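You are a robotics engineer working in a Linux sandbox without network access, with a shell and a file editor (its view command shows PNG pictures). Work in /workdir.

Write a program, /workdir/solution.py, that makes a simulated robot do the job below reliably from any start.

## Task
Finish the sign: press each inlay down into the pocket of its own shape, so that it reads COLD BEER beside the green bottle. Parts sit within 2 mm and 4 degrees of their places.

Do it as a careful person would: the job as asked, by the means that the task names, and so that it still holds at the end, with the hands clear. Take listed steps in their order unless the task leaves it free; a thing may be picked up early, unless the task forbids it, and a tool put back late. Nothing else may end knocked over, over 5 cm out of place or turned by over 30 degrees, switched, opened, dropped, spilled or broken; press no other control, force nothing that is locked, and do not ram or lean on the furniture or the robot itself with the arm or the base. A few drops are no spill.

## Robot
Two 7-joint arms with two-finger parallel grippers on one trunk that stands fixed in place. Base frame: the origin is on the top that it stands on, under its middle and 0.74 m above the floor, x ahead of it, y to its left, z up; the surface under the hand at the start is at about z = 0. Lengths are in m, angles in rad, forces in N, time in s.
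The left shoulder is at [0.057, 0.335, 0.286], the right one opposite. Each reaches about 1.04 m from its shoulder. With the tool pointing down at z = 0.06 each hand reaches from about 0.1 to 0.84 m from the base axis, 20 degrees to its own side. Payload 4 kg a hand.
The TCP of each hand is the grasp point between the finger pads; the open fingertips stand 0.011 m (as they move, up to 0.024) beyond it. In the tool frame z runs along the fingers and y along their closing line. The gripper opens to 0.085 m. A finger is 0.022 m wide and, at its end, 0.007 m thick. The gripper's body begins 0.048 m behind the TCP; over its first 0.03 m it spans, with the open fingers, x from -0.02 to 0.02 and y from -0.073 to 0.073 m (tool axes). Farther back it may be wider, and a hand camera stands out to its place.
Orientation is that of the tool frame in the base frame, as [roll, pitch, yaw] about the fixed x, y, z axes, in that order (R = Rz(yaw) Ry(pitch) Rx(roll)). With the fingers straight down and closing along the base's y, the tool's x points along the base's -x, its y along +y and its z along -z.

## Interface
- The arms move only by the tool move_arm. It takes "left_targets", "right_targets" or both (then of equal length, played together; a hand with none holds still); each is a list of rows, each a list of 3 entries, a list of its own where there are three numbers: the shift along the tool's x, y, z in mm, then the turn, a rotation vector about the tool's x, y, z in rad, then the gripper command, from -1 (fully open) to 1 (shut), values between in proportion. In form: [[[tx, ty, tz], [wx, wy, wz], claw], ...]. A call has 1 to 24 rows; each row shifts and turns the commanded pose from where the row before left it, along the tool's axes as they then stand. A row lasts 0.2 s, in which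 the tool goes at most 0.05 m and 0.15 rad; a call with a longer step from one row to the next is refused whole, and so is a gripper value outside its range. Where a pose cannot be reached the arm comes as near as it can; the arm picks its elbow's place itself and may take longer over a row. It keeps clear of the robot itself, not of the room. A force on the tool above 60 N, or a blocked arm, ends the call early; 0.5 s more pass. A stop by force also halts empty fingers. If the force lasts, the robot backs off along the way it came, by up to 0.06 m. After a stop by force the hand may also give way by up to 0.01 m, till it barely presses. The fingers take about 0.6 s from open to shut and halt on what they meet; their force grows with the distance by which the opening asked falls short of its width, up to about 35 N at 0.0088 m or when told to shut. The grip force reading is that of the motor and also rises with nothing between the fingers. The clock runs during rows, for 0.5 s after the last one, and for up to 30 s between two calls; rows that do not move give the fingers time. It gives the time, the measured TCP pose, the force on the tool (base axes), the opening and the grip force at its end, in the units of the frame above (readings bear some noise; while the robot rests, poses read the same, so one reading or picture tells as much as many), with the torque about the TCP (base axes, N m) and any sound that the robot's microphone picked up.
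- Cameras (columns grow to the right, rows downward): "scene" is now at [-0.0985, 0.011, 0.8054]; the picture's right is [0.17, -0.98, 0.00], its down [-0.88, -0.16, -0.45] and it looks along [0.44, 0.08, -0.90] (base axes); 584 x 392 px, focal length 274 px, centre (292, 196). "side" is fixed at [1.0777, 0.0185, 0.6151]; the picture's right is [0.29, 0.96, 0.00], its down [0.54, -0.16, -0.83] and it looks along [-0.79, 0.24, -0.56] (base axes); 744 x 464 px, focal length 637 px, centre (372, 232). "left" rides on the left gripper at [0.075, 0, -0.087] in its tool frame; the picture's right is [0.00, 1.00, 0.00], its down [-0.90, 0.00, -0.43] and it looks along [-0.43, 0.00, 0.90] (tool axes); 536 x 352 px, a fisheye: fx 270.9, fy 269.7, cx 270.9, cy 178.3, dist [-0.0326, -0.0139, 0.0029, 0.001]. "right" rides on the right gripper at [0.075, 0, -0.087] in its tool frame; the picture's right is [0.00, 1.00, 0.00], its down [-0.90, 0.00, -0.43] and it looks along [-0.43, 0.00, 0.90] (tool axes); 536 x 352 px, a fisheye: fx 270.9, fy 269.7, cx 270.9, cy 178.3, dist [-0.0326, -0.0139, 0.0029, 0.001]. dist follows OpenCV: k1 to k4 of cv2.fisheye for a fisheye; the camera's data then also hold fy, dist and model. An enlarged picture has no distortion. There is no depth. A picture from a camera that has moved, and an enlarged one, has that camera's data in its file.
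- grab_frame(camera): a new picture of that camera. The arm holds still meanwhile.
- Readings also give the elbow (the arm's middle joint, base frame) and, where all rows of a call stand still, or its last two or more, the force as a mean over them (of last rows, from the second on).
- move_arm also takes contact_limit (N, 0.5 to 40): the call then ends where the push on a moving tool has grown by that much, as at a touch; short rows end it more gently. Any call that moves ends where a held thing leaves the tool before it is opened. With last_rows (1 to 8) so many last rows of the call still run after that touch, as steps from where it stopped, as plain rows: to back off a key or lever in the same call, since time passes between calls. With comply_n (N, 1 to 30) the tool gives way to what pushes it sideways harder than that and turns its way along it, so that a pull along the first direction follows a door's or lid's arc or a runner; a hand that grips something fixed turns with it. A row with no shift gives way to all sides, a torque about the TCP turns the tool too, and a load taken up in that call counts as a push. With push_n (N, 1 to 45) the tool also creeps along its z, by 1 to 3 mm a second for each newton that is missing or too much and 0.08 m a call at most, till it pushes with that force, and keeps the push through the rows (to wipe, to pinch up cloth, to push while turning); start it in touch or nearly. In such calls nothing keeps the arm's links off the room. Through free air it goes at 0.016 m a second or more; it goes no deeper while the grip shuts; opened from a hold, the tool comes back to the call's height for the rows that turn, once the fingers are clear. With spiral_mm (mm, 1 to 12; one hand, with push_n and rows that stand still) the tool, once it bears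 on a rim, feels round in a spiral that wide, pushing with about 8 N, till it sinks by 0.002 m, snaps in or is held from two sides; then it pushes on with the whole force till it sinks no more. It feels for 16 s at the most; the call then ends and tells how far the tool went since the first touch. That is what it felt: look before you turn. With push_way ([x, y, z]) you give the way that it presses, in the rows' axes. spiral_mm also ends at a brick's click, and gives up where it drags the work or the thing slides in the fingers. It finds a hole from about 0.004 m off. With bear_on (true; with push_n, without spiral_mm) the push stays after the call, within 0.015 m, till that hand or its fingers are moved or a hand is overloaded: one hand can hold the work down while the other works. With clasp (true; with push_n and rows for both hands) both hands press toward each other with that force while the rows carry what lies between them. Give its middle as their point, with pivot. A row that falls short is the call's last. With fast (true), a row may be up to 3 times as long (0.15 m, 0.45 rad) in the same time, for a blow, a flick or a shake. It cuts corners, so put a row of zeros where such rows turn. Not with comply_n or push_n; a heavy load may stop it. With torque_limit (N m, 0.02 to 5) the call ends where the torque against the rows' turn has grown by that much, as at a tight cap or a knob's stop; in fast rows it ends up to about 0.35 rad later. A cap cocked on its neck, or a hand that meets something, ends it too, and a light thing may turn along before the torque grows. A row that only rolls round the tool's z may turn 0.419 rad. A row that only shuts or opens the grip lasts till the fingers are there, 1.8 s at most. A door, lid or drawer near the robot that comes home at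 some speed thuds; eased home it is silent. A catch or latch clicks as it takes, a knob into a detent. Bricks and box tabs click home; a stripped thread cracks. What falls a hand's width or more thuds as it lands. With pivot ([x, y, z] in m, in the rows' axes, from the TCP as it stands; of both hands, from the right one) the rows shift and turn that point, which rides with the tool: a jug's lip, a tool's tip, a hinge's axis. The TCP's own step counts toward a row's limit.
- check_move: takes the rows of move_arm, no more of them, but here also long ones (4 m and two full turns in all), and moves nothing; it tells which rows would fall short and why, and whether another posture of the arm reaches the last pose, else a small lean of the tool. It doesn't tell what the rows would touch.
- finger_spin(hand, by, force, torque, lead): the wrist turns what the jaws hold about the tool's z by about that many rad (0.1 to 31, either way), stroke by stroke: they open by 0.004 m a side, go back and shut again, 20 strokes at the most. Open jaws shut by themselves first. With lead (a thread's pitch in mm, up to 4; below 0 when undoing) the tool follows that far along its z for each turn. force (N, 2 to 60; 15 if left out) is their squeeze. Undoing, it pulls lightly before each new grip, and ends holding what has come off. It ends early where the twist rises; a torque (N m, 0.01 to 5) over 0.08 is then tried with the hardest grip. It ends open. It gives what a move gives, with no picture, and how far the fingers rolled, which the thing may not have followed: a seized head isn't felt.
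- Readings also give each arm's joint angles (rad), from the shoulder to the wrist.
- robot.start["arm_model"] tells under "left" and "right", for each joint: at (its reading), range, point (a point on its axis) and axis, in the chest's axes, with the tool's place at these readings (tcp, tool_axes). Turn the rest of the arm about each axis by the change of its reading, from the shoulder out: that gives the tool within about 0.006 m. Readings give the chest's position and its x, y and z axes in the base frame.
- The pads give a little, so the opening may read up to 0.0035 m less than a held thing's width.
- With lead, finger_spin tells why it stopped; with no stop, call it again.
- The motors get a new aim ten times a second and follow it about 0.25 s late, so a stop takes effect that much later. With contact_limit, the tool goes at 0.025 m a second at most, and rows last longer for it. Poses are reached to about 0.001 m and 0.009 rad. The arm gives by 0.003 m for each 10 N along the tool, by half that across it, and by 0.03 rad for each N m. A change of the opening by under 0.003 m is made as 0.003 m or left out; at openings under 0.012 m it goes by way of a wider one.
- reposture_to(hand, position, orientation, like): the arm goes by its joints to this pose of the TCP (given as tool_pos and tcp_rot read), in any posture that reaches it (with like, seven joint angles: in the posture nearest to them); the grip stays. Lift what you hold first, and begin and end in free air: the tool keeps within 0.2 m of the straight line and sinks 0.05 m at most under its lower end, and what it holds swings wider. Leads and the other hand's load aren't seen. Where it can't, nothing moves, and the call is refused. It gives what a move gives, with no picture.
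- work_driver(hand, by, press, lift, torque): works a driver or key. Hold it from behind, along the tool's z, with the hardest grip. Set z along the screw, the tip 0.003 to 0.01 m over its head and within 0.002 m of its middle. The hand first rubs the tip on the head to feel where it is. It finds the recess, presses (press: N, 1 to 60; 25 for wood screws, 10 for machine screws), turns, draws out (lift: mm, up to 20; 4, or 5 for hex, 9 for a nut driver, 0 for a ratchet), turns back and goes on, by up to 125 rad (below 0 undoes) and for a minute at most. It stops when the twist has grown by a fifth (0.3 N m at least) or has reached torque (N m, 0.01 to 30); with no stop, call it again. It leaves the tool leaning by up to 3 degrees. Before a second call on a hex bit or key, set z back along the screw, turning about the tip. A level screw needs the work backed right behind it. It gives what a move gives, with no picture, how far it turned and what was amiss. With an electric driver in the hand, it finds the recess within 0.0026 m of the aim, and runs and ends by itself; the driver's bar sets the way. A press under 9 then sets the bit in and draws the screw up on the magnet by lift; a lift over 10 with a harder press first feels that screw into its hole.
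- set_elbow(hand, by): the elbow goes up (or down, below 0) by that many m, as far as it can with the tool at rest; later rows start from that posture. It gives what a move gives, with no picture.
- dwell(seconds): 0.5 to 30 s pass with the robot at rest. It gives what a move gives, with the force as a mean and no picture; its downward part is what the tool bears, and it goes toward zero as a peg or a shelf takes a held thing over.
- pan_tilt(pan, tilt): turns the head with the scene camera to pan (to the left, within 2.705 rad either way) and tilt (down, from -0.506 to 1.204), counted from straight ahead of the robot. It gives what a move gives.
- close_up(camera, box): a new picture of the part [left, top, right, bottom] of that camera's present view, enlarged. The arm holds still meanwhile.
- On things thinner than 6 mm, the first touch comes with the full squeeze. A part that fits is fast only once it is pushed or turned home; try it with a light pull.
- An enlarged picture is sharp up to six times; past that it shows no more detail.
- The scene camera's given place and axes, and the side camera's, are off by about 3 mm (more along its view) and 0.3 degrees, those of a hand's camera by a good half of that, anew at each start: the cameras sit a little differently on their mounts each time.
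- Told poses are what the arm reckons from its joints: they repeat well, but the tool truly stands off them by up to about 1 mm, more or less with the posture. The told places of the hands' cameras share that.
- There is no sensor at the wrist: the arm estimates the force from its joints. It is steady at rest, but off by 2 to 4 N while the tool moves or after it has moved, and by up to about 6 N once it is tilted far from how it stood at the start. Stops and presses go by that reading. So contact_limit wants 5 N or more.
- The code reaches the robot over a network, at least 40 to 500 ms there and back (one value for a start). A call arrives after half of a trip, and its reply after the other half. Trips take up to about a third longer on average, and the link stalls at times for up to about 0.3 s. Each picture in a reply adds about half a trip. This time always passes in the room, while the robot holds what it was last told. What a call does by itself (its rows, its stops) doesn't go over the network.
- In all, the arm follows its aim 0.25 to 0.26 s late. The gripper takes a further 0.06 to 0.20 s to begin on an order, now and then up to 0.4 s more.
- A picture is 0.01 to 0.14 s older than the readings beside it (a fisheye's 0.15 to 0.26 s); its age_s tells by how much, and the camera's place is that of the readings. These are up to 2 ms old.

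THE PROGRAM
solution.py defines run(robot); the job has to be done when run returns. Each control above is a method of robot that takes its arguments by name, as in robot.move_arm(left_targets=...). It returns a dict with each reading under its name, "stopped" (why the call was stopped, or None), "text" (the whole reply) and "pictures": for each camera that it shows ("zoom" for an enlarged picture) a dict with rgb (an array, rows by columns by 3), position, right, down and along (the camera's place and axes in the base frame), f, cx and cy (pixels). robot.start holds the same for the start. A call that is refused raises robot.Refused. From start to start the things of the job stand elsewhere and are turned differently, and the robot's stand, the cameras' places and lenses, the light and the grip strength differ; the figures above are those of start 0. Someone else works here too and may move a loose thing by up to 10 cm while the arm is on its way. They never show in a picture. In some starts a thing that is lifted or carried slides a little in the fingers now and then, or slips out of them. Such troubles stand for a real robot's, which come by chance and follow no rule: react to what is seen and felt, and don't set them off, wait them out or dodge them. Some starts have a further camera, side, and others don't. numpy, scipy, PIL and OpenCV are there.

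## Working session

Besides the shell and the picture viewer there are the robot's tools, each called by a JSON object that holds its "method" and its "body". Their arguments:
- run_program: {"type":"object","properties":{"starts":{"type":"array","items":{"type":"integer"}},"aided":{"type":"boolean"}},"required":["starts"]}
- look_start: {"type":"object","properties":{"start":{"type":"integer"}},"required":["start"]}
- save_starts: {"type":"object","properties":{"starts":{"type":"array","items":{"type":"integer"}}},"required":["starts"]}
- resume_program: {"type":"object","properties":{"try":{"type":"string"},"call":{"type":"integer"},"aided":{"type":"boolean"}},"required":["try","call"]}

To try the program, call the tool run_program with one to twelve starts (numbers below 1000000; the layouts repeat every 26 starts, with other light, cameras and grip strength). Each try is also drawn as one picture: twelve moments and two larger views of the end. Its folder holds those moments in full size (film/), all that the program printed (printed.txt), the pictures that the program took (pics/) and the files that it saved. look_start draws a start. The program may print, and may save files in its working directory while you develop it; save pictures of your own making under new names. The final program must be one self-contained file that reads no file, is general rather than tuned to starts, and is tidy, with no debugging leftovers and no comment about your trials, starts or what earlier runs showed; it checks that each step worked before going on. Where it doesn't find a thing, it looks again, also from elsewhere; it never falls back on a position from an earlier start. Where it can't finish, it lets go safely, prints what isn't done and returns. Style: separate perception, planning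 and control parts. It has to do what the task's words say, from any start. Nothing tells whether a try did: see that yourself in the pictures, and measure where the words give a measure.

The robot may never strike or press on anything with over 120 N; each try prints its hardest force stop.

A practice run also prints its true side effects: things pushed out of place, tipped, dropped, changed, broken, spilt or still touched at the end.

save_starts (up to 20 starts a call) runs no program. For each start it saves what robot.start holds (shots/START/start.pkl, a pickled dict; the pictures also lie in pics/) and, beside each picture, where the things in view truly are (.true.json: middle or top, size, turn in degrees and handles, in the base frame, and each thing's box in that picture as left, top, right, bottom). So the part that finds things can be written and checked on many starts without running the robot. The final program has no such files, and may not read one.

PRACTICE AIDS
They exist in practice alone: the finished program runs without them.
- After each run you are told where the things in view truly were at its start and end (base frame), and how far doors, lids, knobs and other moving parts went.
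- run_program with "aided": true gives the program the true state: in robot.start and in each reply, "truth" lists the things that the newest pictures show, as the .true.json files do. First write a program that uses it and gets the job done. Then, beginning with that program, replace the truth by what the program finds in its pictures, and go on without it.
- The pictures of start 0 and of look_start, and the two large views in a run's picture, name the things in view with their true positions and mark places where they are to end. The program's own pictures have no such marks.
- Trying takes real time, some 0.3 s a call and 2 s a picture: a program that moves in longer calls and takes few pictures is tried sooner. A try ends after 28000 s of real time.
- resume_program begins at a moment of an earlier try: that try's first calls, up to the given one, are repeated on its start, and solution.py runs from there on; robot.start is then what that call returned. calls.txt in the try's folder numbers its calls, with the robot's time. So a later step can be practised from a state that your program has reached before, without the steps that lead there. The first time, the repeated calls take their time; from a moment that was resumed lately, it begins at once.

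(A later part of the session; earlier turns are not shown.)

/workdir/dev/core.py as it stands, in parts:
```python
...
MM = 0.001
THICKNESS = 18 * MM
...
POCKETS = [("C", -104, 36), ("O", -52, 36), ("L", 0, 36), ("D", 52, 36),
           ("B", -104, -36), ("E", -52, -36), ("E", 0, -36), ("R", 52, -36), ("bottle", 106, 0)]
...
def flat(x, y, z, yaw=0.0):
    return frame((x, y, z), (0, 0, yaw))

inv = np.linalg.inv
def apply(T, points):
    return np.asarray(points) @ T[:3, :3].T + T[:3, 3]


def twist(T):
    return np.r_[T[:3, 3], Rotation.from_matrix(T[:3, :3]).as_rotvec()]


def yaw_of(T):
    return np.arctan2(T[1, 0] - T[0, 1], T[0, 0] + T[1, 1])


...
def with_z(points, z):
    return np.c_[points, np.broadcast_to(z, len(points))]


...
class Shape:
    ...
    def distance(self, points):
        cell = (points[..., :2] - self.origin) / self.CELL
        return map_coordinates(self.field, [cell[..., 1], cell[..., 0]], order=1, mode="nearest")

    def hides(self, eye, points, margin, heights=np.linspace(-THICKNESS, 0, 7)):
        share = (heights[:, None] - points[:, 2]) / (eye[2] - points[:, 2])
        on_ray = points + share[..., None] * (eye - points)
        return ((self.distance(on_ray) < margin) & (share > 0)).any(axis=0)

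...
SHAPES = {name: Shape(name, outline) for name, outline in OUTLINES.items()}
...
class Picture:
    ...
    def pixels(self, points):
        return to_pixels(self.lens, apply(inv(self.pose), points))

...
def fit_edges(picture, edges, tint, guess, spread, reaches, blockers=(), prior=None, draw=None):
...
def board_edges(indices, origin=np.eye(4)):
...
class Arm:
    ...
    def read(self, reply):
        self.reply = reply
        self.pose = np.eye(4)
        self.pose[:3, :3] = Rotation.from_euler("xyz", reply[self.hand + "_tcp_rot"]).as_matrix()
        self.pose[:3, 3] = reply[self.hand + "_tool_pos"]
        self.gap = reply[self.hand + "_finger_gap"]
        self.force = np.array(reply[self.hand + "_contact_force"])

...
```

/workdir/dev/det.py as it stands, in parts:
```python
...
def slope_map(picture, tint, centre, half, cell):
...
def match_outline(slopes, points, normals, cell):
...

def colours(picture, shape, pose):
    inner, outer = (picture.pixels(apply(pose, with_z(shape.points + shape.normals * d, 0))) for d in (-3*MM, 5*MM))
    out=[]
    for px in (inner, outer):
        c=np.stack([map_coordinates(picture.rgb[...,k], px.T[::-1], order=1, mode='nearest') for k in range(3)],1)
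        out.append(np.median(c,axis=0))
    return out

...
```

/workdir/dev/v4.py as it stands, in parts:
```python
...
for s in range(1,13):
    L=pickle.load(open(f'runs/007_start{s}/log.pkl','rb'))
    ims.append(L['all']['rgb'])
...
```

```bash
cd /workdir; python3 - <<'E'
import re
s=open('dev/det.py').read()
i=s.index('def colours')
s=s[:i]+'''
for sh in SHAPES.values():
    grid=np.stack(np.meshgrid(*[np.arange(-0.06,0.06,2*MM)]*2),-1).reshape(-1,2)
    sh.face=with_z(grid[sh.distance(grid)<-1.5*MM],0)

def colours(picture, points):
    px=np.float32(picture.pixels(points))
    return cv2.remap(picture.rgb, px[None], None, cv2.INTER_LINEAR, borderMode=cv2.BORDER_REPLICATE)[0]

def evenness(picture, shape, pose):
    c=colours(picture, apply(pose, shape.face))
    med=np.median(c,axis=0)
    return (np.linalg.norm(c-med,axis=1)<0.12*np.linalg.norm(med)).mean(), med

def find_inlays(picture, centre, half, cell, dbg=False):
    maps = {}
    for shape in SHAPES.values():
        places, slopes = slope_map(picture, shape.tint, centre, half, cell)
        maps[shape] = match_outline(slopes, shape.points, shape.normals, cell)
    merit = np.max([(score - 0.65) * len(shape.points) for shape, (score, _) in maps.items()], axis=0)
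    found = []
    while merit.max() > 0:
        peak = places[np.unravel_index(merit.argmax(), merit.shape)]
        near = np.linalg.norm(places - peak, axis=-1) < 5 * MM
        top = max(score[near].max() for score, _ in maps.values())
        options = []
        for shape, (score, yaws) in maps.items():
            i = score[near].argmax()
            if score[near][i] > top - 0.12:
                for flip in (0, np.pi):
                    guess = flat(*places[near][i], yaws[near][i] + flip)
                    fit = fit_edges(picture, shape.edges, shape.tint, guess, [.005, .005, 1e-4, 1e-3, 1e-3, 0.1], [0.003, 0.002, 0.001, 0.0005])
                    ev,med=evenness(picture,shape,fit.pose)
                    a=len(shape.points)*(3*fit.support-2); b=len(shape.face)*(4*ev-3)
                    options.append((a+b, shape, fit, a, b, ev, med))
        options.sort(key=lambda o: -o[0])
        _, shape, fit,a,b,ev,med = options[0]
        merit[(shape.distance(apply(inv(fit.pose), places)) < 16 * MM) | near] = 0
        around=colours(picture,apply(fit.pose,with_z(shape.rim_points+shape.rim_normals*6*MM,0)))
        found.append((shape, fit, top, [(o[1].name, int(o[3]), int(o[4])) for o in options[:3]], ev, med, around, options[0][0]-options[1+(shape.name=='O')][0] if len(options)>2 else 99))
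    return found
'''
open('dev/det.py','w').write(s)
E
cat > dev/t1.py <<'E'
import sys; sys.path.insert(0,'dev')
from det import *
import pickle,time
np.set_printoptions(precision=2,suppress=True,linewidth=200)
for sh in SHAPES.values():
    if sh.name!='bottle': sh.tint=np.float32([0,.4,.6])
good=[];bad=[]
for s in range(1,13):
    L=pickle.load(open(f'runs/007_start{s}/log.pkl','rb'))
    pic=Picture(L['all']); t=time.time()
    F=find_inlays(pic,(0.3,0.05,0.018),(0.3,0.4),0.002)
    ref=np.percentile(pic.rgb[...,2]/(pic.rgb[...,0]+1),25)
    n=0
    for shape,fit,top,opts,ev,ci,around,margin in F:
        th=min(L['truth'],key=lambda t:np.linalg.norm(fit.pose[:2,3]-t['centre'][:2]))
        d=fit.pose[:2,3]-th['centre'][:2]
        dy=(np.degrees(yaw_of(fit.pose))-th['yaw']+180)%360-180
        if shape.name=='O': dy=(dy+90)%180-90
        ok=np.linalg.norm(d)<0.012 and th['name'].replace('letter-','')[0]==shape.name[0].lower() and abs(dy)<3
        n+=ok
        row=[top,fit.support,ev,ci[2]/ci[0]/ref,ci[2]/ci[0]/np.percentile(around[:,2]/around[:,0],25),ci[2]/np.percentile(around[:,2],25),ci[1]/ci[0]]
        if shape.name!='bottle': (good if ok else bad).append(row)
        if (not ok and np.linalg.norm(d)<0.02) or ok and margin<40 or shape.name=='bottle':
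            print('  ','OK ' if ok else 'BAD',shape.name,np.array(row),d*1000,round(dy,1),opts)
    print(s,round(time.time()-t,1),len(F),n)
print('top sup even pale/ref pale/around blue green')
for X in good,bad: print(np.percentile(X,[0,5,50,95,100],axis=0))
E
python3 dev/t1.py
```

```text
   OK  bottle [0.95 0.68 0.99 1.98 2.14 1.85 1.55] [ 0.34 -0.97] -0.8 [('bottle', 6, 664), ('bottle', -332, -111)]
1 1.7 10 9
   OK  bottle [0.95 0.9  0.99 2.17 2.21 1.82 1.81] [-2.1  4.6] 0.7 [('bottle', 183, 664), ('bottle', -362, -107)]
2 1.9 13 9
   OK  bottle [0.94 0.55 0.98 2.06 2.15 1.5  1.56] [ 2.2  -6.01] 0.0 [('bottle', -95, 621), ('bottle', -365, -135)]
3 1.5 9 9
   OK  bottle [0.94 1.   0.98 2.04 2.14 1.77 1.66] [-1.71 -2.27] 0.5 [('bottle', 265, 632), ('bottle', -296, -135)]
4 1.5 9 9
   OK  bottle [0.94 0.6  0.98 2.06 2.17 1.53 1.62] [-7.5  -4.94] 0.5 [('bottle', -53, 637), ('bottle', -356, -86)]
5 1.6 9 9
   OK  bottle [0.92 0.59 0.97 2.04 2.11 1.72 1.6 ] [-5.34 -2.9 ] -0.7 [('bottle', -59, 605), ('bottle', -394, -151)]
6 1.7 10 9
   OK  bottle [0.95 0.58 0.98 2.07 2.17 1.5  1.67] [ 0.98 -3.15] -1.0 [('bottle', -65, 624), ('bottle', -394, -90)]
7 1.8 11 9
   OK  bottle [0.96 0.61 0.95 2.   2.25 1.54 1.69] [0.24 3.14] -0.5 [('bottle', -43, 544), ('bottle', -317, -379)]
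8 1.9 14 9
   OK  bottle [0.96 0.61 0.99 2.06 2.11 1.37 1.71] [-3.51 -2.81] 0.1 [('bottle', -43, 645), ('bottle', -362, -147)]
9 1.8 13 9
   OK  bottle [0.87 0.97 0.91 2.03 2.05 2.03 1.58] [-1.56 -5.55] 0.0 [('bottle', 238, 425), ('bottle', -209, -358)]
10 1.7 12 9
   OK  bottle [0.92 0.63 0.98 2.02 2.12 1.46 1.53] [-1.92  3.46] -0.7 [('bottle', -29, 613), ('bottle', -380, -103)]
11 1.5 9 9
   OK  bottle [0.94 0.91 0.99 2.12 2.14 1.82 1.65] [ 4.63 -2.52] 0.5 [('bottle', 190, 664), ('bottle', -359, -122)]
12 1.6 10 9
top sup even pale/ref pale/around blue green
[[0.84 0.76 0.8  1.33 1.31 1.77 0.8 ]
 [0.94 0.89 0.94 1.4  1.36 1.96 0.82]
 [0.97 1.   1.   1.52 1.45 2.38 0.89]
 [0.99 1.   1.   1.83 1.63 2.97 1.  ]
 [0.99 1.   1.   2.   1.88 4.46 1.  ]]
[[0.65 0.65 0.74 1.05 1.05 1.22 0.69]
 [0.66 0.65 0.81 1.06 1.07 1.25 0.7 ]
 [0.73 0.76 0.88 1.11 1.13 1.41 0.75]
 [0.8  0.93 0.95 2.08 1.98 1.56 1.18]
 [0.84 0.94 0.96 2.12 1.99 2.28 1.22]]
```

```bash
cd /workdir; cat > dev/t2.py <<'E'
import sys; sys.path.insert(0,'dev')
from det import *
import pickle,time
np.set_printoptions(precision=2,suppress=True,linewidth=200)
BOARD=Shape('board',[[(0,0),(284,0),(284,158),(0,158)]])
def find_board(picture, centre, half, cell=3*MM):
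    tint=np.float32([0,1,0])
    places, slopes = slope_map(picture, tint, centre, half, cell)
    pts=np.vstack([BOARD.points]+[SHAPES[n].rim_points+np.array([x,y])*MM for n,x,y in POCKETS])
    nor=np.vstack([-BOARD.normals]+[SHAPES[n].rim_normals for n,x,y in POCKETS])
    score,yaws=match_outline(slopes,pts,nor,cell)
    i=np.unravel_index(score.argmax(),score.shape)
    fits=[fit_edges(picture,board_edges(range(9)),tint,flat(*places[i],yaws[i]+f),[.01,.01,1e-4,1e-4,1e-4,.05],[.005,.003,.002,.001]) for f in (0,np.pi)]
    far=np.linalg.norm(places-places[i],axis=-1)>0.02
    return score[i],score[far].max(),places[i],np.degrees(yaws[i]),fits
for s in range(1,13):
    L=pickle.load(open(f'runs/007_start{s}/log.pkl','rb'))
    for key in 'all','full':
        pic=Picture(L[key]); t=time.time()
        sc,s2,p,y,fits=find_board(pic,(0.35,0.0,0.018),(0.35,0.55))
        print(s,key,round(time.time()-t,1),'%.2f %.2f'%(sc,s2),p*1000,round(y),[(round(f.support,2),f.pose[:2,3]*1000,round(np.degrees(yaw_of(f.pose)),1)) for f in fits])
E
python3 dev/t2.py | sed 's/np.float64//g; s/array//g'
```

```text
1 all 0.5 0.67 0.41 [279. 128.  18.] 90 [((0.87), ([284.16, 129.12]), (89.8)), ((0.26), ([279.92, 128.63]), (-90.1))]
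1 full 0.5 0.76 0.44 [279. 128.  18.] 90 [((0.93), ([283.96, 129.28]), (89.7)), ((0.53), ([283.69, 128.9 ]), (-90.2))]
2 all 0.5 0.72 0.39 [282. 134.  18.] 92 [((0.97), ([284.85, 134.23]), (90.2)), ((0.44), ([285.  , 134.11]), (-89.7))]
2 full 0.4 0.77 0.44 [282. 134.  18.] 92 [((0.97), ([284.49, 134.06]), (90.3)), ((0.53), ([284.51, 134.06]), (-89.6))]
3 all 0.4 0.68 0.39 [279. 125.  18.] 90 [((0.77), ([283.01, 124.16]), (89.9)), ((0.34), ([281.37, 124.09]), (-91.5))]
3 full 0.5 0.81 0.50 [279. 125.  18.] 90 [((1.0), ([283.11, 124.78]), (89.9)), ((0.57), ([282.7 , 124.27]), (-90.2))]
4 all 0.5 0.52 0.33 [276. 128.  18.] 90 [((0.82), ([282.65, 127.87]), (89.8)), ((0.24), ([277.99, 127.57]), (-90.1))]
4 full 0.4 0.75 0.43 [279. 128.  18.] 90 [((0.99), ([282.61, 127.99]), (89.9)), ((0.61), ([282.24, 128.24]), (-90.3))]
5 all 0.4 0.67 0.36 [273. 125.  18.] 90 [((0.9), ([277.71, 125.35]), (90.1)), ((0.36), ([276.07, 124.82]), (-91.0))]
5 full 0.4 0.80 0.47 [273. 125.  18.] 90 [((1.0), ([277.44, 125.35]), (90.1)), ((0.6), ([277.09, 125.35]), (-89.9))]
6 all 0.4 0.70 0.39 [276. 128.  18.] 90 [((0.88), ([280.  , 127.81]), (90.0)), ((0.36), ([279.87, 127.48]), (-90.1))]
6 full 0.4 0.83 0.52 [276. 128.  18.] 90 [((0.98), ([279.71, 127.91]), (90.0)), ((0.58), ([279.44, 127.89]), (-90.1))]
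7 all 0.4 0.70 0.41 [282. 125.  18.] 90 [((0.95), ([286.04, 126.59]), (89.9)), ((0.42), ([286.02, 126.25]), (-90.2))]
7 full 0.4 0.81 0.50 [282. 125.  18.] 90 [((1.0), ([285.72, 126.69]), (89.9)), ((0.57), ([285.71, 126.54]), (-90.0))]
8 all 0.5 0.71 0.40 [282. 131.  18.] 88 [((0.96), ([285.2 , 132.09]), (89.6)), ((0.46), ([285.16, 131.88]), (-90.4))]
8 full 0.4 0.77 0.45 [282. 131.  18.] 88 [((0.95), ([284.73, 131.96]), (89.7)), ((0.54), ([284.68, 132.04]), (-90.4))]
9 all 0.4 0.72 0.39 [279. 128.  18.] 90 [((0.97), ([282.25, 127.92]), (90.0)), ((0.42), ([282.11, 127.67]), (-90.2))]
9 full 0.5 0.78 0.44 [279. 128.  18.] 90 [((0.94), ([281.83, 127.87]), (90.0)), ((0.53), ([281.59, 127.55]), (-90.0))]
10 all 0.4 0.73 0.44 [279. 125.  18.] 90 [((0.94), ([283.27, 124.55]), (90.0)), ((0.43), ([283.19, 124.2 ]), (-90.1))]
10 full 0.5 0.77 0.48 [279. 125.  18.] 90 [((0.95), ([282.95, 124.48]), (90.0)), ((0.52), ([282.87, 124.36]), (-90.0))]
11 all 0.5 0.65 0.36 [279. 134.  18.] 92 [((0.88), ([284.4 , 133.24]), (90.1)), ((0.23), ([280.83, 133.02]), (-89.9))]
11 full 0.4 0.80 0.47 [282. 134.  18.] 92 [((1.0), ([284.14, 133.4 ]), (90.2)), ((0.61), ([284.28, 133.29]), (-89.8))]
12 all 0.4 0.56 0.31 [285. 128.  18.] 90 [((0.84), ([290.78, 127.67]), (90.2)), ((0.25), ([284.81, 127.59]), (-89.8))]
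12 full 0.4 0.66 0.40 [288. 128.  18.] 92 [((0.95), ([290.34, 127.57]), (90.1)), ((0.56), ([290.38, 127.33]), (-89.7))]
```

```bash
cd /workdir; python3 - <<'E'
import pickle,numpy as np
np.set_printoptions(precision=4,suppress=True,linewidth=200)
S=pickle.load(open('shots/0/start.pkl','rb'))
print(S.keys()); print(S['arm_model']['left'].keys() if isinstance(S['arm_model']['left'],dict) else type(S['arm_model']['left']))
print(S['arm_model']['left']); print(S['text'][:1500])
for s in range(13):
    S=pickle.load(open(f'shots/{s}/start.pkl','rb')); print(s,S['chest position'],np.array(S['chest axes'])[0],S['left_tool_pos'],S['right_tool_pos'],S['head pan, tilt'],list(S['pictures']))
E
cat dev/geo0.py | head -60
```

```text
dict_keys(['stopped', 'text', 'clock', 'left_tool_pos', 'left_tcp_rot', 'left_contact_force', 'left_moment', 'left_finger_gap', 'left_grasp_force', 'left_joint angles', 'left_elbow', 'right_tool_pos', 'right_tcp_rot', 'right_contact_force', 'right_moment', 'right_finger_gap', 'right_grasp_force', 'right_joint angles', 'right_elbow', 'chest position', 'chest axes', 'head pan, tilt', 'pictures', 'arm_model'])
dict_keys(['at', 'range', 'point', 'axis', 'slides', 'tcp', 'tool_axes'])
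{'at': [-0.50056, 0.44296, 0.23911, 1.51163, -0.10926, 1.19991, -2.38412], 'range': [[-3.05433, 3.05433], [-2.19911, 2.19911], [-3.05433, 3.05433], [0.03491, 2.53073], [-3.05433, 3.05433], [-2.04204, 2.04204], [-3.05433, 3.05433]], 'point': [[0.06, 0.33, -0.1283], [0.0574, 0.3347, 0.0], [0.1335, 0.3836, 0.1901], [0.2167, 0.4221, 0.3795], [0.3621, 0.5507, 0.3034], [0.434, 0.6184, 0.265], [0.4342, 0.6183, 0.0976]], 'axis': [[0.0, 0.0, -1.0], [-0.4799, 0.8773, 0.0], [0.376, 0.2057, 0.9035], [-0.654, 0.7497, 0.1015], [0.6776, 0.6401, -0.3622], [-0.6868, 0.7269, -0.0001], [0.0003, 0.0001, -1.0]], 'slides': [False, False, False, False, False, False, False], 'tcp': [0.4342, 0.6183, -0.0445], 'tool_axes': [[-1.0, 0.0004, -0.0003], [0.0004, 1.0, 0.0001], [0.0003, 0.0001, -1.0]]}
clock: 0.0
left_tool_pos: [0.4344, 0.6182, 0.2413]
left_tcp_rot: [-3.141, 0.0, 3.142]
left_contact_force: [0.0, 0.0, 0.0]
left_moment: [0.0, 0.0, 0.0]
left_finger_gap: 0.0851
left_grasp_force: 0.1
left_joint angles: [-0.501, 0.443, 0.239, 1.511, -0.11, 1.201, -2.384]
left_elbow: [0.2168, 0.4219, 0.6649]
right_tool_pos: [0.3766, 0.0053, 0.3008]
right_tcp_rot: [3.139, 0.0, 3.142]
right_contact_force: [0.0, 0.0, 0.0]
right_moment: [0.0, 0.0, 0.0]
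right_finger_gap: 0.0851
right_grasp_force: 0.1
right_joint angles: [0.808, 0.374, -0.003, 1.412, 0.0, 1.354, 2.33]
right_elbow: [0.17, -0.223, 0.678]
chest position: [-0.0001, -0.0, 0.2858]
chest axes: [[1.0, -0.0002, 0.0], [0.0002, 1.0, 0.0], [0.0, 0.0, 1.0]]
head pan, tilt: [0.176, 1.108]
0 [-0.0001, -0.0, 0.2858] [ 1.     -0.0002  0.    ] [0.4344, 0.6182, 0.2413] [0.3766, 0.0053, 0.3008] [0.176, 1.108] ['scene', 'right', 'left', 'side']
1 [0.0, 0.0001, 0.2858] [ 1.     -0.0002  0.    ] [0.4764, 0.5904, 0.2556] [0.3734, 0.0472, 0.3431] [0.45, 1.201] ['scene', 'right', 'left', 'side']
2 [-0.0, -0.0001, 0.2858] [ 1.     -0.0002  0.    ] [0.4505, 0.5451, 0.2838] [0.3711, 0.0626, 0.3312] [0.225, 1.072] ['scene', 'right', 'left', 'side']
3 [-0.0, -0.0, 0.2858] [ 1.     -0.0002  0.    ] [0.4158, 0.5407, 0.2845] [0.3761, 0.0076, 0.257] [0.562, 1.201] ['scene', 'right', 'left', 'side']
4 [0.0, 0.0001, 0.2858] [ 1.     -0.0002  0.    ] [0.4348, 0.6144, 0.263] [0.3721, 0.0533, 0.2502] [0.367, 1.108] ['scene', 'right', 'left', 'side']
5 [-0.0, 0.0001, 0.2857] [ 1.     -0.0002  0.    ] [0.3755, 0.4503, 0.3192] [0.3736, 0.0463, 0.2907] [0.358, 1.093] ['scene', 'right', 'left', 'side']
6 [-0.0001, 0.0001, 0.2857] [ 1.     -0.0002  0.    ] [0.4415, 0.4947, 0.2641] [0.3729, 0.0465, 0.2961] [0.3, 1.114] ['scene', 'right', 'left', 'side']
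7 [-0.0001, -0.0001, 0.2859] [ 1.     -0.0002  0.    ] [0.4649, 0.5919, 0.2544] [0.3695, 0.0727, 0.335] [0.182, 1.058] ['scene', 'right', 'left', 'side']
8 [0.0001, -0.0, 0.2857] [ 1.     -0.0002  0.    ] [0.3915, 0.4441, 0.3386] [0.3741, 0.0396, 0.3097] [0.106, 1.131] ['scene', 'right', 'left', 'side']
9 [0.0003, 0.0001, 0.2857] [ 1.     -0.0002  0.    ] [0.4325, 0.6155, 0.3058] [0.371, 0.0589, 0.2874] [0.476, 1.157] ['scene', 'right', 'left', 'side']
10 [-0.0, -0.0001, 0.2857] [ 1.     -0.0002  0.    ] [0.4193, 0.4937, 0.3211] [0.3748, 0.0338, 0.2972] [0.478, 1.201] ['scene', 'right', 'left', 'side']
11 [0.0001, 0.0, 0.2858] [ 1.     -0.0002  0.    ] [0.4598, 0.5707, 0.2464] [0.3724, 0.0559, 0.3129] [0.093, 1.056] ['scene', 'right', 'left', 'side']
12 [-0.0002, 0.0, 0.2858] [ 1.     -0.0002  0.    ] [0.4095, 0.4676, 0.2996] [0.3738, 0.0435, 0.3062] [0.216, 1.075] ['scene', 'right', 'left', 'side']
import numpy as np, cv2
from scipy.spatial.transform import Rotation as Rot
from scipy.ndimage import map_coordinates, gaussian_filter
OUT={
'C':[[(9,0),(29,0),(38,9),(38,17),(27,17),(27,14),(24,11),(14,11),(11,14),(11,34),(14,37),(24,37),(27,34),(27,31),(38,31),(38,39),(29,48),(9,48),(0,39),(0,9)]],
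'O':[[(9,0),(29,0),(38,9),(38,39),(29,48),(9,48),(0,39),(0,9)],[(14,11),(11,14),(11,34),(14,37),(24,37),(27,34),(27,14),(24,11)]],
'L':[[(0,0),(38,0),(38,12),(12,12),(12,48),(0,48)]],
'D':[[(0,0),(27,0),(38,11),(38,37),(27,48),(0,48)],[(11,11),(11,37),(23,37),(27,33),(27,15),(23,11)]],
'B':[[(0,0),(31,0),(38,7),(38,18),(32,24),(38,30),(38,41),(31,48),(0,48)],[(11,10),(11,19),(26,19),(26,10)],[(11,29),(11,38),(26,38),(26,29)]],
'E':[[(0,0),(38,0),(38,10.5),(11,10.5),(11,19),(31,19),(31,29),(11,29),(11,37.5),(38,37.5),(38,48),(0,48)]],
'R':[[(0,0),(11,0),(11,18),(18,18),(26,0),(38,0),(29.5,20.5),(38,30),(38,41),(31,48),(0,48)],[(11,28),(11,38),(26,38),(26,28)]],
'bottle':[[(3,0),(31,0),(34,3),(34,67),(23.5,86),(23,112),(24.5,113),(24.5,120),(9.5,120),(9.5,113),(11,112),(10.5,86),(0,67),(0,3)]],
}
SH={k:[(np.array(r,float)-np.max(v[0],0)/2)/1000 for r in v] for k,v in OUT.items()}
POCK=[('C',-104,36),('O',-52,36),('L',0,36),('D',52,36),('B',-104,-36),('E',-52,-36),('E',0,-36),('R',52,-36),('bottle',106,0)]
def samples(rings,step=0.001,margin=0.0012):
    P=[];N=[];I=[];k=0
    for r in rings:
        for a,b in zip(r,np.roll(r,-1,0)):
            L=np.linalg.norm(b-a); t=(b-a)/L; n=int((L-2*margin)/step)+1
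            if L>2*margin:
                s=L/2+(np.arange(n)-(n-1)/2)*step
                P.append(a+s[:,None]*t); N.append(np.tile([t[1],-t[0]],(n,1))); I+= [k]*n
            k+=1
    return np.vstack(P),np.vstack(N),np.array(I)
def camT(c):
    T=np.eye(4); M=np.c_[c['right'],c['down'],c['along']]; T[:3,:3]=Rot.from_matrix(M).as_matrix(); T[:3,3]=c['position']; return T
def se3(v):
    T=np.eye(4); T[:3,:3]=Rot.from_rotvec(v[3:6]).as_matrix(); T[:3,3]=v[:3]; return T
def app(T,P): return P@T[:3,:3].T+T[:3,3]
def pix(c,Q): return np.c_[c['cx']+c['f']*Q[:,0]/Q[:,2]-.5,c['cy']+c['f']*Q[:,1]/Q[:,2]-.5]
def search(img,c,M,P,N,reach):
    """M: object->camera. looks for bright(-N side) -> dark (+N side)"""
    Tn=np.c_[-N[:,1],N[:,0],N[:,2]*0]
    q=pix(c,app(M,P)); t=pix(c,app(M,P+Tn*1e-4))-q; t/=np.linalg.norm(t,axis=1)[:,None]
    n=np.c_[t[:,1],-t[:,0]]; sg=np.sign(((pix(c,app(M,P+N*1e-4))-q)*n).sum(1)); n*=sg[:,None]
    s=np.arange(-reach-1,reach+1.01,0.5)
    prof=0
    for k in(-2,-1,0,1,2):
        X=q[:,None,:]+s[None,:,None]*n[:,None,:]+k*t[:,None,:]
        prof=prof+map_coordinates(img,[X[...,1],X[...,0]],order=1,mode='nearest')/5
    g=prof[:,:-2]-prof[:,2:]
    j=np.clip(g.argmax(1),1,g.shape[1]-2); i=np.arange(len(j))
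    a,b,d=g[i,j-1],g[i,j],g[i,j+1]
    off=s[j+1]+0.5*np.clip(0.5*(a-d)/np.minimum(a-2*b+d,-1e-9),-1,1)
    ok=(b>0.04)&(b>=a)&(b>=d)&(q>reach+3).all(1)&(q[:,0]<img.shape[1]-reach-4)&(q[:,1]<img.shape[0]-reach-4)
    return q+off[:,None]*n,n,ok,b
```

```bash
cd /workdir; cat dev/v3.py; cat runs/005_start0/printed.txt | cut -c1-220 | head -80; python3 - <<'E'
import pickle
for r in ('005','006'):
    L=pickle.load(open(f'runs/{r}_start0/log.pkl','rb'))
    print([(i,l[0]) for i,l in enumerate(L)])
E
```

```text
import sys,pickle; sys.path.insert(0,'dev')
from core import *
np.set_printoptions(precision=2,suppress=True,linewidth=200)
L=pickle.load(open('runs/005_start0/log.pkl','rb'))
ims=[]
for tag,lens,tool,gap,cor,ex in L:
    if tag in('gripped','both','near','in','seated'):
        pic=Picture(lens,cor,tool,gap); sh=SHAPES[ex[0]]; d=[]
        f=fit_edges(pic,sh.edges,sh.tint,ex[1],[.003,.003,.003,.02,.02,.05],[.002,.001,.0005,.0003],draw=d)
        print(tag,ex[0],twist(inv(tool)@f.pose)[:3]*1000,twist(inv(flat(0,0,0,yaw_of(f.pose)))@f.pose)[3:]*1000,f.pose[:3,3]*1000,round(f.support,2),round(f.residual*1000,3))
        im=lens['rgb'][:,:,::-1].copy()
        q,found,good,miss,_,_=d[0]
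        for a,b,g in zip(q,found,good):
            cv2.circle(im,tuple(np.int32(a*16)),16,(0,255,0) if g else (0,0,255),-1,cv2.LINE_AA,4)
        cv2.putText(im,tag,(5,20),0,0.6,(255,255,255)); ims.append(im)
cv2.imwrite('m1.png',np.vstack([np.hstack(ims[i*5:i*5+5]) for i in range(3)]))
mount [-0.04  0.    0.22 -0.26 -1.17 -0.59]
cal [-0.31 -0.09 -3.92 -0.19  1.51  3.09] 0.8865116279069768 953 0.05613961622197476
mount [ 0.13  0.18  0.14 -0.6  -0.32 -0.2 ]
cal [-0.41  0.28 -3.62 -2.2  -2.44  1.25] 0.914179104477612 735 0.05093896839806702
mount [ 0.28 -0.11 -0.22  0.85  0.37 -1.78]
cal [-0.05  0.63 -3.34 -4.02 -1.    2.03] 0.9306506849315068 1087 0.056773269224035396
loose [ 0.15  1.03 -0.2   1.73  4.23 -5.21] 1.0 218 0.018067127126437762
down [320.5 -94.2  29.7] aim [320.02 -94.21  29.77] F [-0.1 -0.7  0.4] [0.11, -0.09, -0.01] gap 0.062 16.4 None []
shut [320.4 -94.3  29.8] aim [320.02 -94.21  29.77] F [-0.1 -0.9  0.4] [0.14, 0.01, 0.07] gap 0.0479 18.4 None []
gripped [-0.47  0.5  -0.42  6.09  6.1  -4.01] 1.0 144 0.013035714578615267
over [321.4 142.3  70.4] aim [321.1  142.47  69.98] F [-1.5 -1.   0.3] [0.17, -0.19, -0.01] gap 0.0479 26.5 None []
held [-0.21 -0.13  0.37 -1.04 -0.34  1.82] 0.8541666666666666 123 0.012480227846048766
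pocket [ 0.06 -0.82  0.07 -0.16 -0.51 -1.86] 0.9548872180451128 127 0.022980644713756184
err [-0.05 -0.18 20.68 -2.79  1.28 -1.52]
held [-0.15  0.11 -0.14 -0.06 -0.98 -0.51] 0.9375 135 0.020119366541138224
step [322.2 182.8  49.3] aim [321.75 182.74  48.72] F [-1.6 -0.6 -1. ] [0.19, -0.18, -0.15] gap 0.0479 29.8 None []
   err [ 0.05 -0.48 19.38 -2.79  1.28 -1.52]
step [322.  182.9  47.9] aim [321.75 182.74  47.52] F [-1.7 -0.4 -1.1] [0.09, -0.23, -0.11] gap 0.0479 31.0 None []
   err [ 0.15 -0.28 17.98 -2.79  1.28 -1.52]
step [321.9 182.7  46.9] aim [321.75 182.74  46.32] F [-1.7 -0.7 -0.8] [0.19, -0.15, -0.1] gap 0.0479 32.2 None []
   err [-0.05 -0.18 16.98 -2.79  1.28 -1.52]
step [321.7 182.7  46.6] aim [321.75 182.74  45.12] F [-1.7 -0.9 -0.3] [0.2, -0.15, -0.09] gap 0.0479 33.5 None []
   err [-0.06 -0.01 16.68 -4.79  2.28 -1.53]
step [321.7 182.6  44.7] aim [321.75 182.74  43.92] F [-1.4 -1.  -0.2] [0.17, -0.12, -0.07] gap 0.0479 34.7 None []
   err [-0.15  0.02 14.78 -2.79  1.28 -1.52]
step [321.7 182.7  42.7] aim [321.75 182.74  42.72] F [-1.8 -1.5 -0.2] [0.14, -0.24, 0.01] gap 0.0479 35.9 None []
   err [-0.05  0.02 12.78 -2.79  1.28 -1.52]
step [321.8 182.6  42.1] aim [321.75 182.74  41.52] F [-1.7 -1.4  0.6] [0.15, -0.24, 0.07] gap 0.0479 37.1 None []
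   err [-0.15 -0.08 12.18 -2.79  1.28 -1.52]
step [321.8 182.7  42. ] aim [321.75 182.74  40.32] F [-1.8 -1.7  2.6] [0.11, -0.19, 0.07] gap 0.0479 38.4 None []
   err [-0.06 -0.07 12.08 -1.79  2.28 -1.51]
step [321.8 182.7  42. ] aim [321.75 182.74  39.12] F [-2.1 -2.4  4.2] [0.06, -0.14, 0.08] gap 0.0479 39.6 None []
   err [-0.06 -0.07 12.08 -1.79  2.28 -1.51]
step [321.9 182.8  41.9] aim [321.75 182.74  37.92] F [-2.4 -3.2  6. ] [0.03, -0.1, 0.09] gap 0.0479 40.8 None []
   err [ 0.04 -0.15 11.98  0.21  2.28  0.5 ]
step [321.9 182.9  41.9] aim [321.75 182.74  36.72] F [-3.  -4.5  9.5] [0.0, -0.03, 0.1] gap 0.0479 42.0 None []
   err [ 0.14 -0.12 11.98  2.21  2.28  0.5 ]
step [321.9 182.9  41.9] aim [321.75 182.74  35.52] F [-3.4 -5.1 11.3] [-0.03, -0.01, 0.1] gap 0.0479 43.3 None []
   err [ 0.14 -0.12 11.98  2.21  2.28  0.5 ]
in [-0.12  0.14 11.75  0.07  4.55  2.22] 0.6643356643356644 95 0.014276446382514288
rest [321.9 182.9  41.9] aim [321.9 182.9  41.9] F [-3.4 -5.  11.1] [-0.03, -0.02, 0.1] gap 0.0479 44.7 None []
relax [321.9 183.   41.9] aim [321.9 182.9  41.9] F [-3.3 -4.9 11.1] [-0.02, -0.01, 0.09] gap 0.0479 45.9 None []
open [321.9 182.9  41.9] aim [321.9 182.9  41.9] F [-1.5 -1.5 -0.1] [0.17, -0.18, 0.09] gap 0.0541 47.9 None []
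up [322.2 182.9  76. ] aim [322.2 182.9  76. ] F [ 0.1 -0.8  1. ] [0.05, -0.04, 0.06] gap 0.0541 49.4 None []
seated [ 0.19 -0.   11.81 -0.62  0.79  3.72] 0.7389162561576355 150 0.014967924324830855
[{'name': 'letter-r inlay', 'centre': [0.321, 0.182, 0.021], 'size': [0.038, 0.048, 0.018], 'yaw': 90.0, 'tilt': 0, 'foot_top_z': [0.012, 0.03]}]
loose [ 1.3   0.53 -0.41  1.44  1.69 -6.93] 0.9905660377358491 210 0.03555702517756384
down [ 472.  -125.1   29.7] aim [ 472.18 -124.76   29.77] F [0.5 0.5 1.2] [0.03, 0.01, 0.03] gap 0.062 56.5 None []
shut [ 472.3 -125.1   30.6] aim [ 472.18 -124.76   29.77] F [0.2 0.4 0.9] [0.01, 0.09, -0.01] gap 0.0479 58.3 None []
gripped [-0.74 -0.1  -1.29 -0.33 13.62  1.48] 0.8716216216216216 129 0.0070596681518209185
over [248.4 143.1  71.3] aim [249.02 142.9   71.36] F [-0.2 -0.3  0.8] [0.11, -0.05, -0.07] gap 0.0479 64.7 None []
held [-0.   -0.23  0.89  2.86 -3.88 -1.36] 0.831081081081081 123 0.02995360593000517
pocket [ 0.16 -0.68 -0.26 -0.06 -0.06 -0.05] 1.0 96 0.006730751016286713
err [-0.32  0.53 20.25  1.42  0.8  -1.5 ]
held [ 0.2   0.2  -0.05  2.37 -0.88 -0.35] 0.8243243243243243 122 0.017076188088822105
spiral [249.6 183.3  42.3] aim [249.6 183.3  42.3] F [ 0.8 -3.9  9.6] [-0.01, -0.35, -0.12] gap 0.0479 84.2 None ['the right tool went since the first touch: [0.0002, -0.0001, -0.0046]']
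   err [-0.02 -0.14 11.57  4.48 16.83 10.49]
in [-0.24  0.23 11.53  4.96 16.96  6.74] 0.6486486486486487 96 0.0058685862075210865
rest [249.5 183.4  42.3] aim [249.6 183.3  42.3] F [ 0.8 -3.7  9.6] [0.0, -0.33, -0.12] gap 0.0479 85.8 None []
open [249.2 183.2  42.4] aim [249.6 183.3  42.3] F [-0.7  0.5  0. ] [0.0, -0.27, -0.06] gap 0.0541 88.0 None []
up [247.5 184.5  78.2] aim [247.5 184.5  78.2] F [-0.4  0.8 -1.2] [-0.12, -0.14, -0.08] gap 0.0541 89.4 None []
seated [-0.19  0.46 11.68 -0.12 12.65 11.71] 0.8078817733990148 164 0.04590848537247784
[{'name': 'letter-d inlay', 'centre': [0.249, 0.182, 0.021], 'size': [0.038, 0.048, 0.018], 'yaw': 91.0, 'tilt': 0, 'foot_top_z': [0.012, 0.03]}]
loose [-1.07  0.6  -0.37 -0.87  5.51 -7.73] 1.0 242 0.049729665117254546
down [452.   63.3  29.3] aim [452.2   64.72  29.77] F [-0.3 -0.4  0.3] [0.07, -0.05, 0.06] gap 0.062 95.3 None []
shut [451.9  64.1  29.6] aim [452.2   64.72  29.77] F [-0.3 -0.1  0. ] [0.08, -0.05, 0.08] gap 0.0479 97.1 None []
gripped [-0.64  0.97 -1.16 -4.51 -4.49  2.89] 0.7674418604651163 132 0.025952969761220517
over [321.1  39.   70.5] aim [321.45  39.14  70.93] F [-0.1  0.3 -1.2] [0.02, -0.02, -0.09] gap 0.0479 102.5 None []
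held [ 0.31 -0.26  1.06  5.61 -9.49 -0.08] 0.6294117647058823 107 0.006882826280490996
pocket [ 0.22 -0.6  -0.03  0.4  -0.27  1.16] 1.0 168 0.021913121794875562
err [-0.56 -0.18 19.54  0.73  0.3  -1.19]
held [ -0.01  -0.06  -0.06   1.59 -12.67  -0.63] 0.8823529411764706 150 0.02271229261015854
err [ 0.63 -0.98 19.34  0.73  0.3  -1.19]
spiral [322.   77.2  41.6] aim [322.   77.2  41.6] F [-2.1  0.2  1.6] [0.22, -0.31, 0.02] gap 0.0479 112.0 stopped in row 4 (right hand): it sank and bears again, or is held from two sides; the commanded pose is now the 
   err [ -1.8   -0.17  11.92   1.71 -13.7    1.81]
in [  0.09  -0.23  13.34  -0.78 -14.71   2.24] 0.7 119 0.013348747689948176
rest [322.2  77.3  41.6] aim [322.   77.2  41.6] F [-2.1 -0.8  1.1] [0.19, -0.3, 0.05] gap 0.0479 113.5 None []
open [322.2  77.3  41.5] aim [322.   77.2  41.6] F [-1.8 -0.8  0.6] [0.17, -0.29, 0.05] gap 0.0541 115.1 None []
up [322.5  77.7  81.4] aim [322.   77.2  81.6] F [-0.5 -0.2 -0.4] [0.07, -0.13, 0.0] gap 0.0541 116.5 None []
seated [-1.43 -0.51 11.67 -2.97 -2.32  3.41] 0.8305785123966942 201 0.01768705698040262
[(0, 'cal'), (1, 'cal'), (2, 'cal'), (3, 'loose'), (4, 'gripped'), (5, 'both'), (6, 'near'), (7, 'in'), (8, 'seated'), (9, 'loose'), (10, 'gripped'), (11, 'both'), (12, 'near'), (13, 'in'), (14, 'seated'), (15, 'loose'), (16, 'gripped'), (17, 'both'), (18, 'near'), (19, 'in'), (20, 'seated')]
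[(0, 'loose'), (1, 'both'), (2, 'both'), (3, 'both'), (4, 'both'), (5, 'both'), (6, 'both'), (7, 'both'), (8, 'both'), (9, 'both'), (10, 'both'), (11, 'both'), (12, 'both'), (13, 'both')]
```

```bash
cd /workdir; cat > dev/t3.py <<'E'
import sys,pickle; sys.path.insert(0,'dev')
from core import *
np.set_printoptions(precision=2,suppress=True,linewidth=200)
L=pickle.load(open('runs/005_start0/log.pkl','rb'))
def model(sh,mode,bb):
    def edges(eye):
        p,n=sh.points,sh.normals
        top,N=sh.edges(eye)
        slope=np.sum((eye[:2]-p)*n,axis=1)/eye[2]
        front=slope>0.08
        s=slope[front]; norm=np.hypot(1,s); b=sh.bevel*bb
        foot=with_z(p[front]-n[front]*(b*(1-1/norm))[:,None],-THICKNESS+b*(1-s/norm))
        vis=~sh.hides(eye,foot+N[front]*1.5*MM,0.7*MM,np.linspace(-THICKNESS+2*MM,0,9))
        if mode=='top': return top,N
        if mode=='sil': keep=slope<0
        if mode=='all': keep=(slope<0)|(slope>0.08)
        return np.vstack([top[keep],foot[vis]]),np.vstack([N[keep],N[front][vis]])
    return edges
ims=[]
for tag,lens,tool,gap,cor,ex in L:
    if tag in('loose','gripped','both','near'):
        pic=Picture(lens,cor,tool,gap); sh=SHAPES[ex[0]]
        for mode,bb in(('top',0),('sil',0),('sil',1),('all',1)):
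            d=[]
            f=fit_edges(pic,model(sh,mode,bb),sh.tint,ex[1],[.003,.003,.003,.02,.02,.05],[.002,.001,.0005,.0003],draw=d)
            foot=f.pose@flat(0,0,-THICKNESS)
            print(tag[:4],ex[0],mode,bb,'foot in tool',twist(inv(tool)@foot)[:3]*1000,'tilt',twist(inv(flat(0,0,0,yaw_of(f.pose)))@f.pose)[3:5]*1000,'z %.2f'%(f.pose[2,3]*1000),round(f.support,2),f.count,round(f.residual*1000,3))
        im=lens['rgb'][:,:,::-1].copy()
        q,found,good,miss,_,_=d[0]
        for a,b,g in zip(q,found,good):
            cv2.circle(im,tuple(np.int32(a*16)),16,(0,255,0) if g else (0,0,255),-1,cv2.LINE_AA,4)
        cv2.putText(im,tag,(5,20),0,0.6,(255,255,255)); ims.append(im)
cv2.imwrite('m1.png',np.vstack([np.hstack(ims[i*4+1:i*4+4]) for i in range(3)]))
E
python3 dev/t3.py
```

```text
loos R top 0 foot in tool [30.26 -0.98 79.98] tilt [ 0.08 -2.7 ] z 17.92 1.0 222 0.014
loos R sil 0 foot in tool [30.1 -1.  80.1] tilt [1.54 5.35] z 17.80 1.0 209 0.017
loos R sil 1 foot in tool [30.1 -1.  80.1] tilt [1.54 5.35] z 17.80 1.0 209 0.017
loos R all 1 foot in tool [30.11 -0.99 80.1 ] tilt [0.19 3.8 ] z 17.80 1.0 286 0.017
grip R top 0 foot in tool [-0.13 -0.09 29.62] tilt [-1.14  2.84] z 18.18 1.0 94 0.013
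grip R sil 0 foot in tool [-0.52 -0.28 29.94] tilt [8.36 9.58] z 17.86 1.0 95 0.018
grip R sil 1 foot in tool [-0.52 -0.28 29.94] tilt [8.36 9.58] z 17.86 1.0 95 0.018
grip R all 1 foot in tool [-0.49 -0.21 29.88] tilt [ 2.05 10.15] z 17.92 1.0 149 0.021
both R top 0 foot in tool [-0.71 -0.14 29.82] tilt [-3.75 -6.18] z 58.58 1.0 92 0.036
both R sil 0 foot in tool [-0.8  -0.1  29.66] tilt [-2.73  4.32] z 58.73 0.82 78 0.016
both R sil 1 foot in tool [-0.8  -0.1  29.66] tilt [-2.73  4.32] z 58.73 0.82 78 0.016
both R all 1 foot in tool [-0.85 -0.12 29.9 ] tilt [-4.4 -3.3] z 58.50 0.89 132 0.032
near R top 0 foot in tool [-0.82 -0.3  29.93] tilt [-0.08 -7.53] z 38.67 1.0 89 0.032
near R sil 0 foot in tool [-0.89 -0.19 29.72] tilt [-4.22  4.27] z 38.87 0.9 85 0.021
near R sil 1 foot in tool [-0.89 -0.19 29.72] tilt [-4.22  4.27] z 38.87 0.9 85 0.021
near R all 1 foot in tool [-1.01 -0.23 30.08] tilt [-3.84 -4.  ] z 38.51 0.94 137 0.031
loos D top 0 foot in tool [31.38 -0.81 80.89] tilt [ 5.07 -1.15] z 17.72 0.98 212 0.022
loos D sil 0 foot in tool [31.1  -0.83 81.2 ] tilt [5.48 9.71] z 17.41 0.99 175 0.036
loos D sil 1 foot in tool [31.18 -0.78 81.08] tilt [1.94 7.11] z 17.53 0.99 183 0.032
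loos D all 1 foot in tool [31.18 -0.79 81.07] tilt [3.1  7.01] z 17.54 1.0 251 0.023
grip D top 0 foot in tool [-0.5  -0.29 30.71] tilt [ 7.39 13.31] z 17.88 0.99 88 0.033
grip D sil 0 foot in tool [-0.81 -0.26 30.78] tilt [-1.49 22.47] z 17.81 1.0 102 0.02
grip D sil 1 foot in tool [-0.62 -0.27 30.79] tilt [ 0.25 14.28] z 17.81 1.0 103 0.015
grip D all 1 foot in tool [-0.63 -0.31 30.79] tilt [ 8.8  16.23] z 17.80 0.99 167 0.029
both D top 0 foot in tool [-0.96  0.14 30.24] tilt [0.48 5.24] z 59.05 0.76 63 0.1
both D sil 0 foot in tool [-1.51  0.19 31.21] tilt [ 3.29 -0.09] z 58.07 0.74 75 0.026
both D sil 1 foot in tool [-1.14  0.19 30.51] tilt [0.91 4.47] z 58.78 0.72 75 0.028
both D all 1 foot in tool [-0.9   0.19 29.62] tilt [-1.01 19.6 ] z 59.67 0.7 114 0.055
near D top 0 foot in tool [-0.57 -0.08 29.88] tilt [ 0.43 17.69] z 39.12 0.82 68 0.073
near D sil 0 foot in tool [-0.79 -0.07 29.45] tilt [ 1.56 34.31] z 39.53 0.84 87 0.04
near D sil 1 foot in tool [-0.56 -0.06 29.37] tilt [ 0.54 26.86] z 39.62 0.82 85 0.025
near D all 1 foot in tool [-0.59 -0.06 29.41] tilt [-1.64 28.75] z 39.58 0.77 126 0.024
loos E top 0 foot in tool [29.07  0.94 80.17] tilt [-4.1  -3.15] z 17.73 1.0 244 0.022
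loos E sil 0 foot in tool [28.71  0.93 80.19] tilt [-2.8  28.02] z 17.70 1.0 242 0.053
loos E sil 1 foot in tool [28.8   0.9  80.15] tilt [-0.97 21.14] z 17.75 1.0 242 0.041
loos E all 1 foot in tool [28.87  0.91 80.24] tilt [-2.54  5.77] z 17.66 1.0 332 0.045
grip E top 0 foot in tool [ 0.   -0.39 29.87] tilt [-1.97 -1.73] z 17.73 0.99 98 0.024
grip E sil 0 foot in tool [-0.24 -0.45 28.77] tilt [ 2.02 -3.58] z 18.83 0.92 112 0.009
grip E sil 1 foot in tool [-0.32 -0.45 29.25] tilt [ 2.5  -0.42] z 18.35 0.98 120 0.009
grip E all 1 foot in tool [-0.44 -0.45 29.5 ] tilt [ 0.42 20.62] z 18.10 0.99 184 0.042
both E top 0 foot in tool [-0.88 -0.01 29.51] tilt [1.39 8.71] z 59.00 0.97 90 0.046
both E sil 0 foot in tool [-0.84  0.1  29.72] tilt [-5.15  5.08] z 58.79 0.47 56 0.023
both E sil 1 foot in tool [-0.63  0.01 29.69] tilt [-0.74  4.98] z 58.82 0.52 63 0.02
both E all 1 foot in tool [-0.57 -0.02 29.53] tilt [ 0.63 -2.62] z 58.98 0.67 123 0.058
near E top 0 foot in tool [-0.73 -0.11 29.83] tilt [3.07 6.1 ] z 37.39 0.95 89 0.038
near E sil 0 foot in tool [-0.26 -0.09 28.96] tilt [2.53 2.28] z 38.25 0.83 101 0.017
near E sil 1 foot in tool [-0.34 -0.09 29.46] tilt [2.19 5.09] z 37.74 0.84 103 0.024
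near E all 1 foot in tool [-0.38 -0.09 29.64] tilt [ 0.37 -0.14] z 37.57 0.87 162 0.036
```

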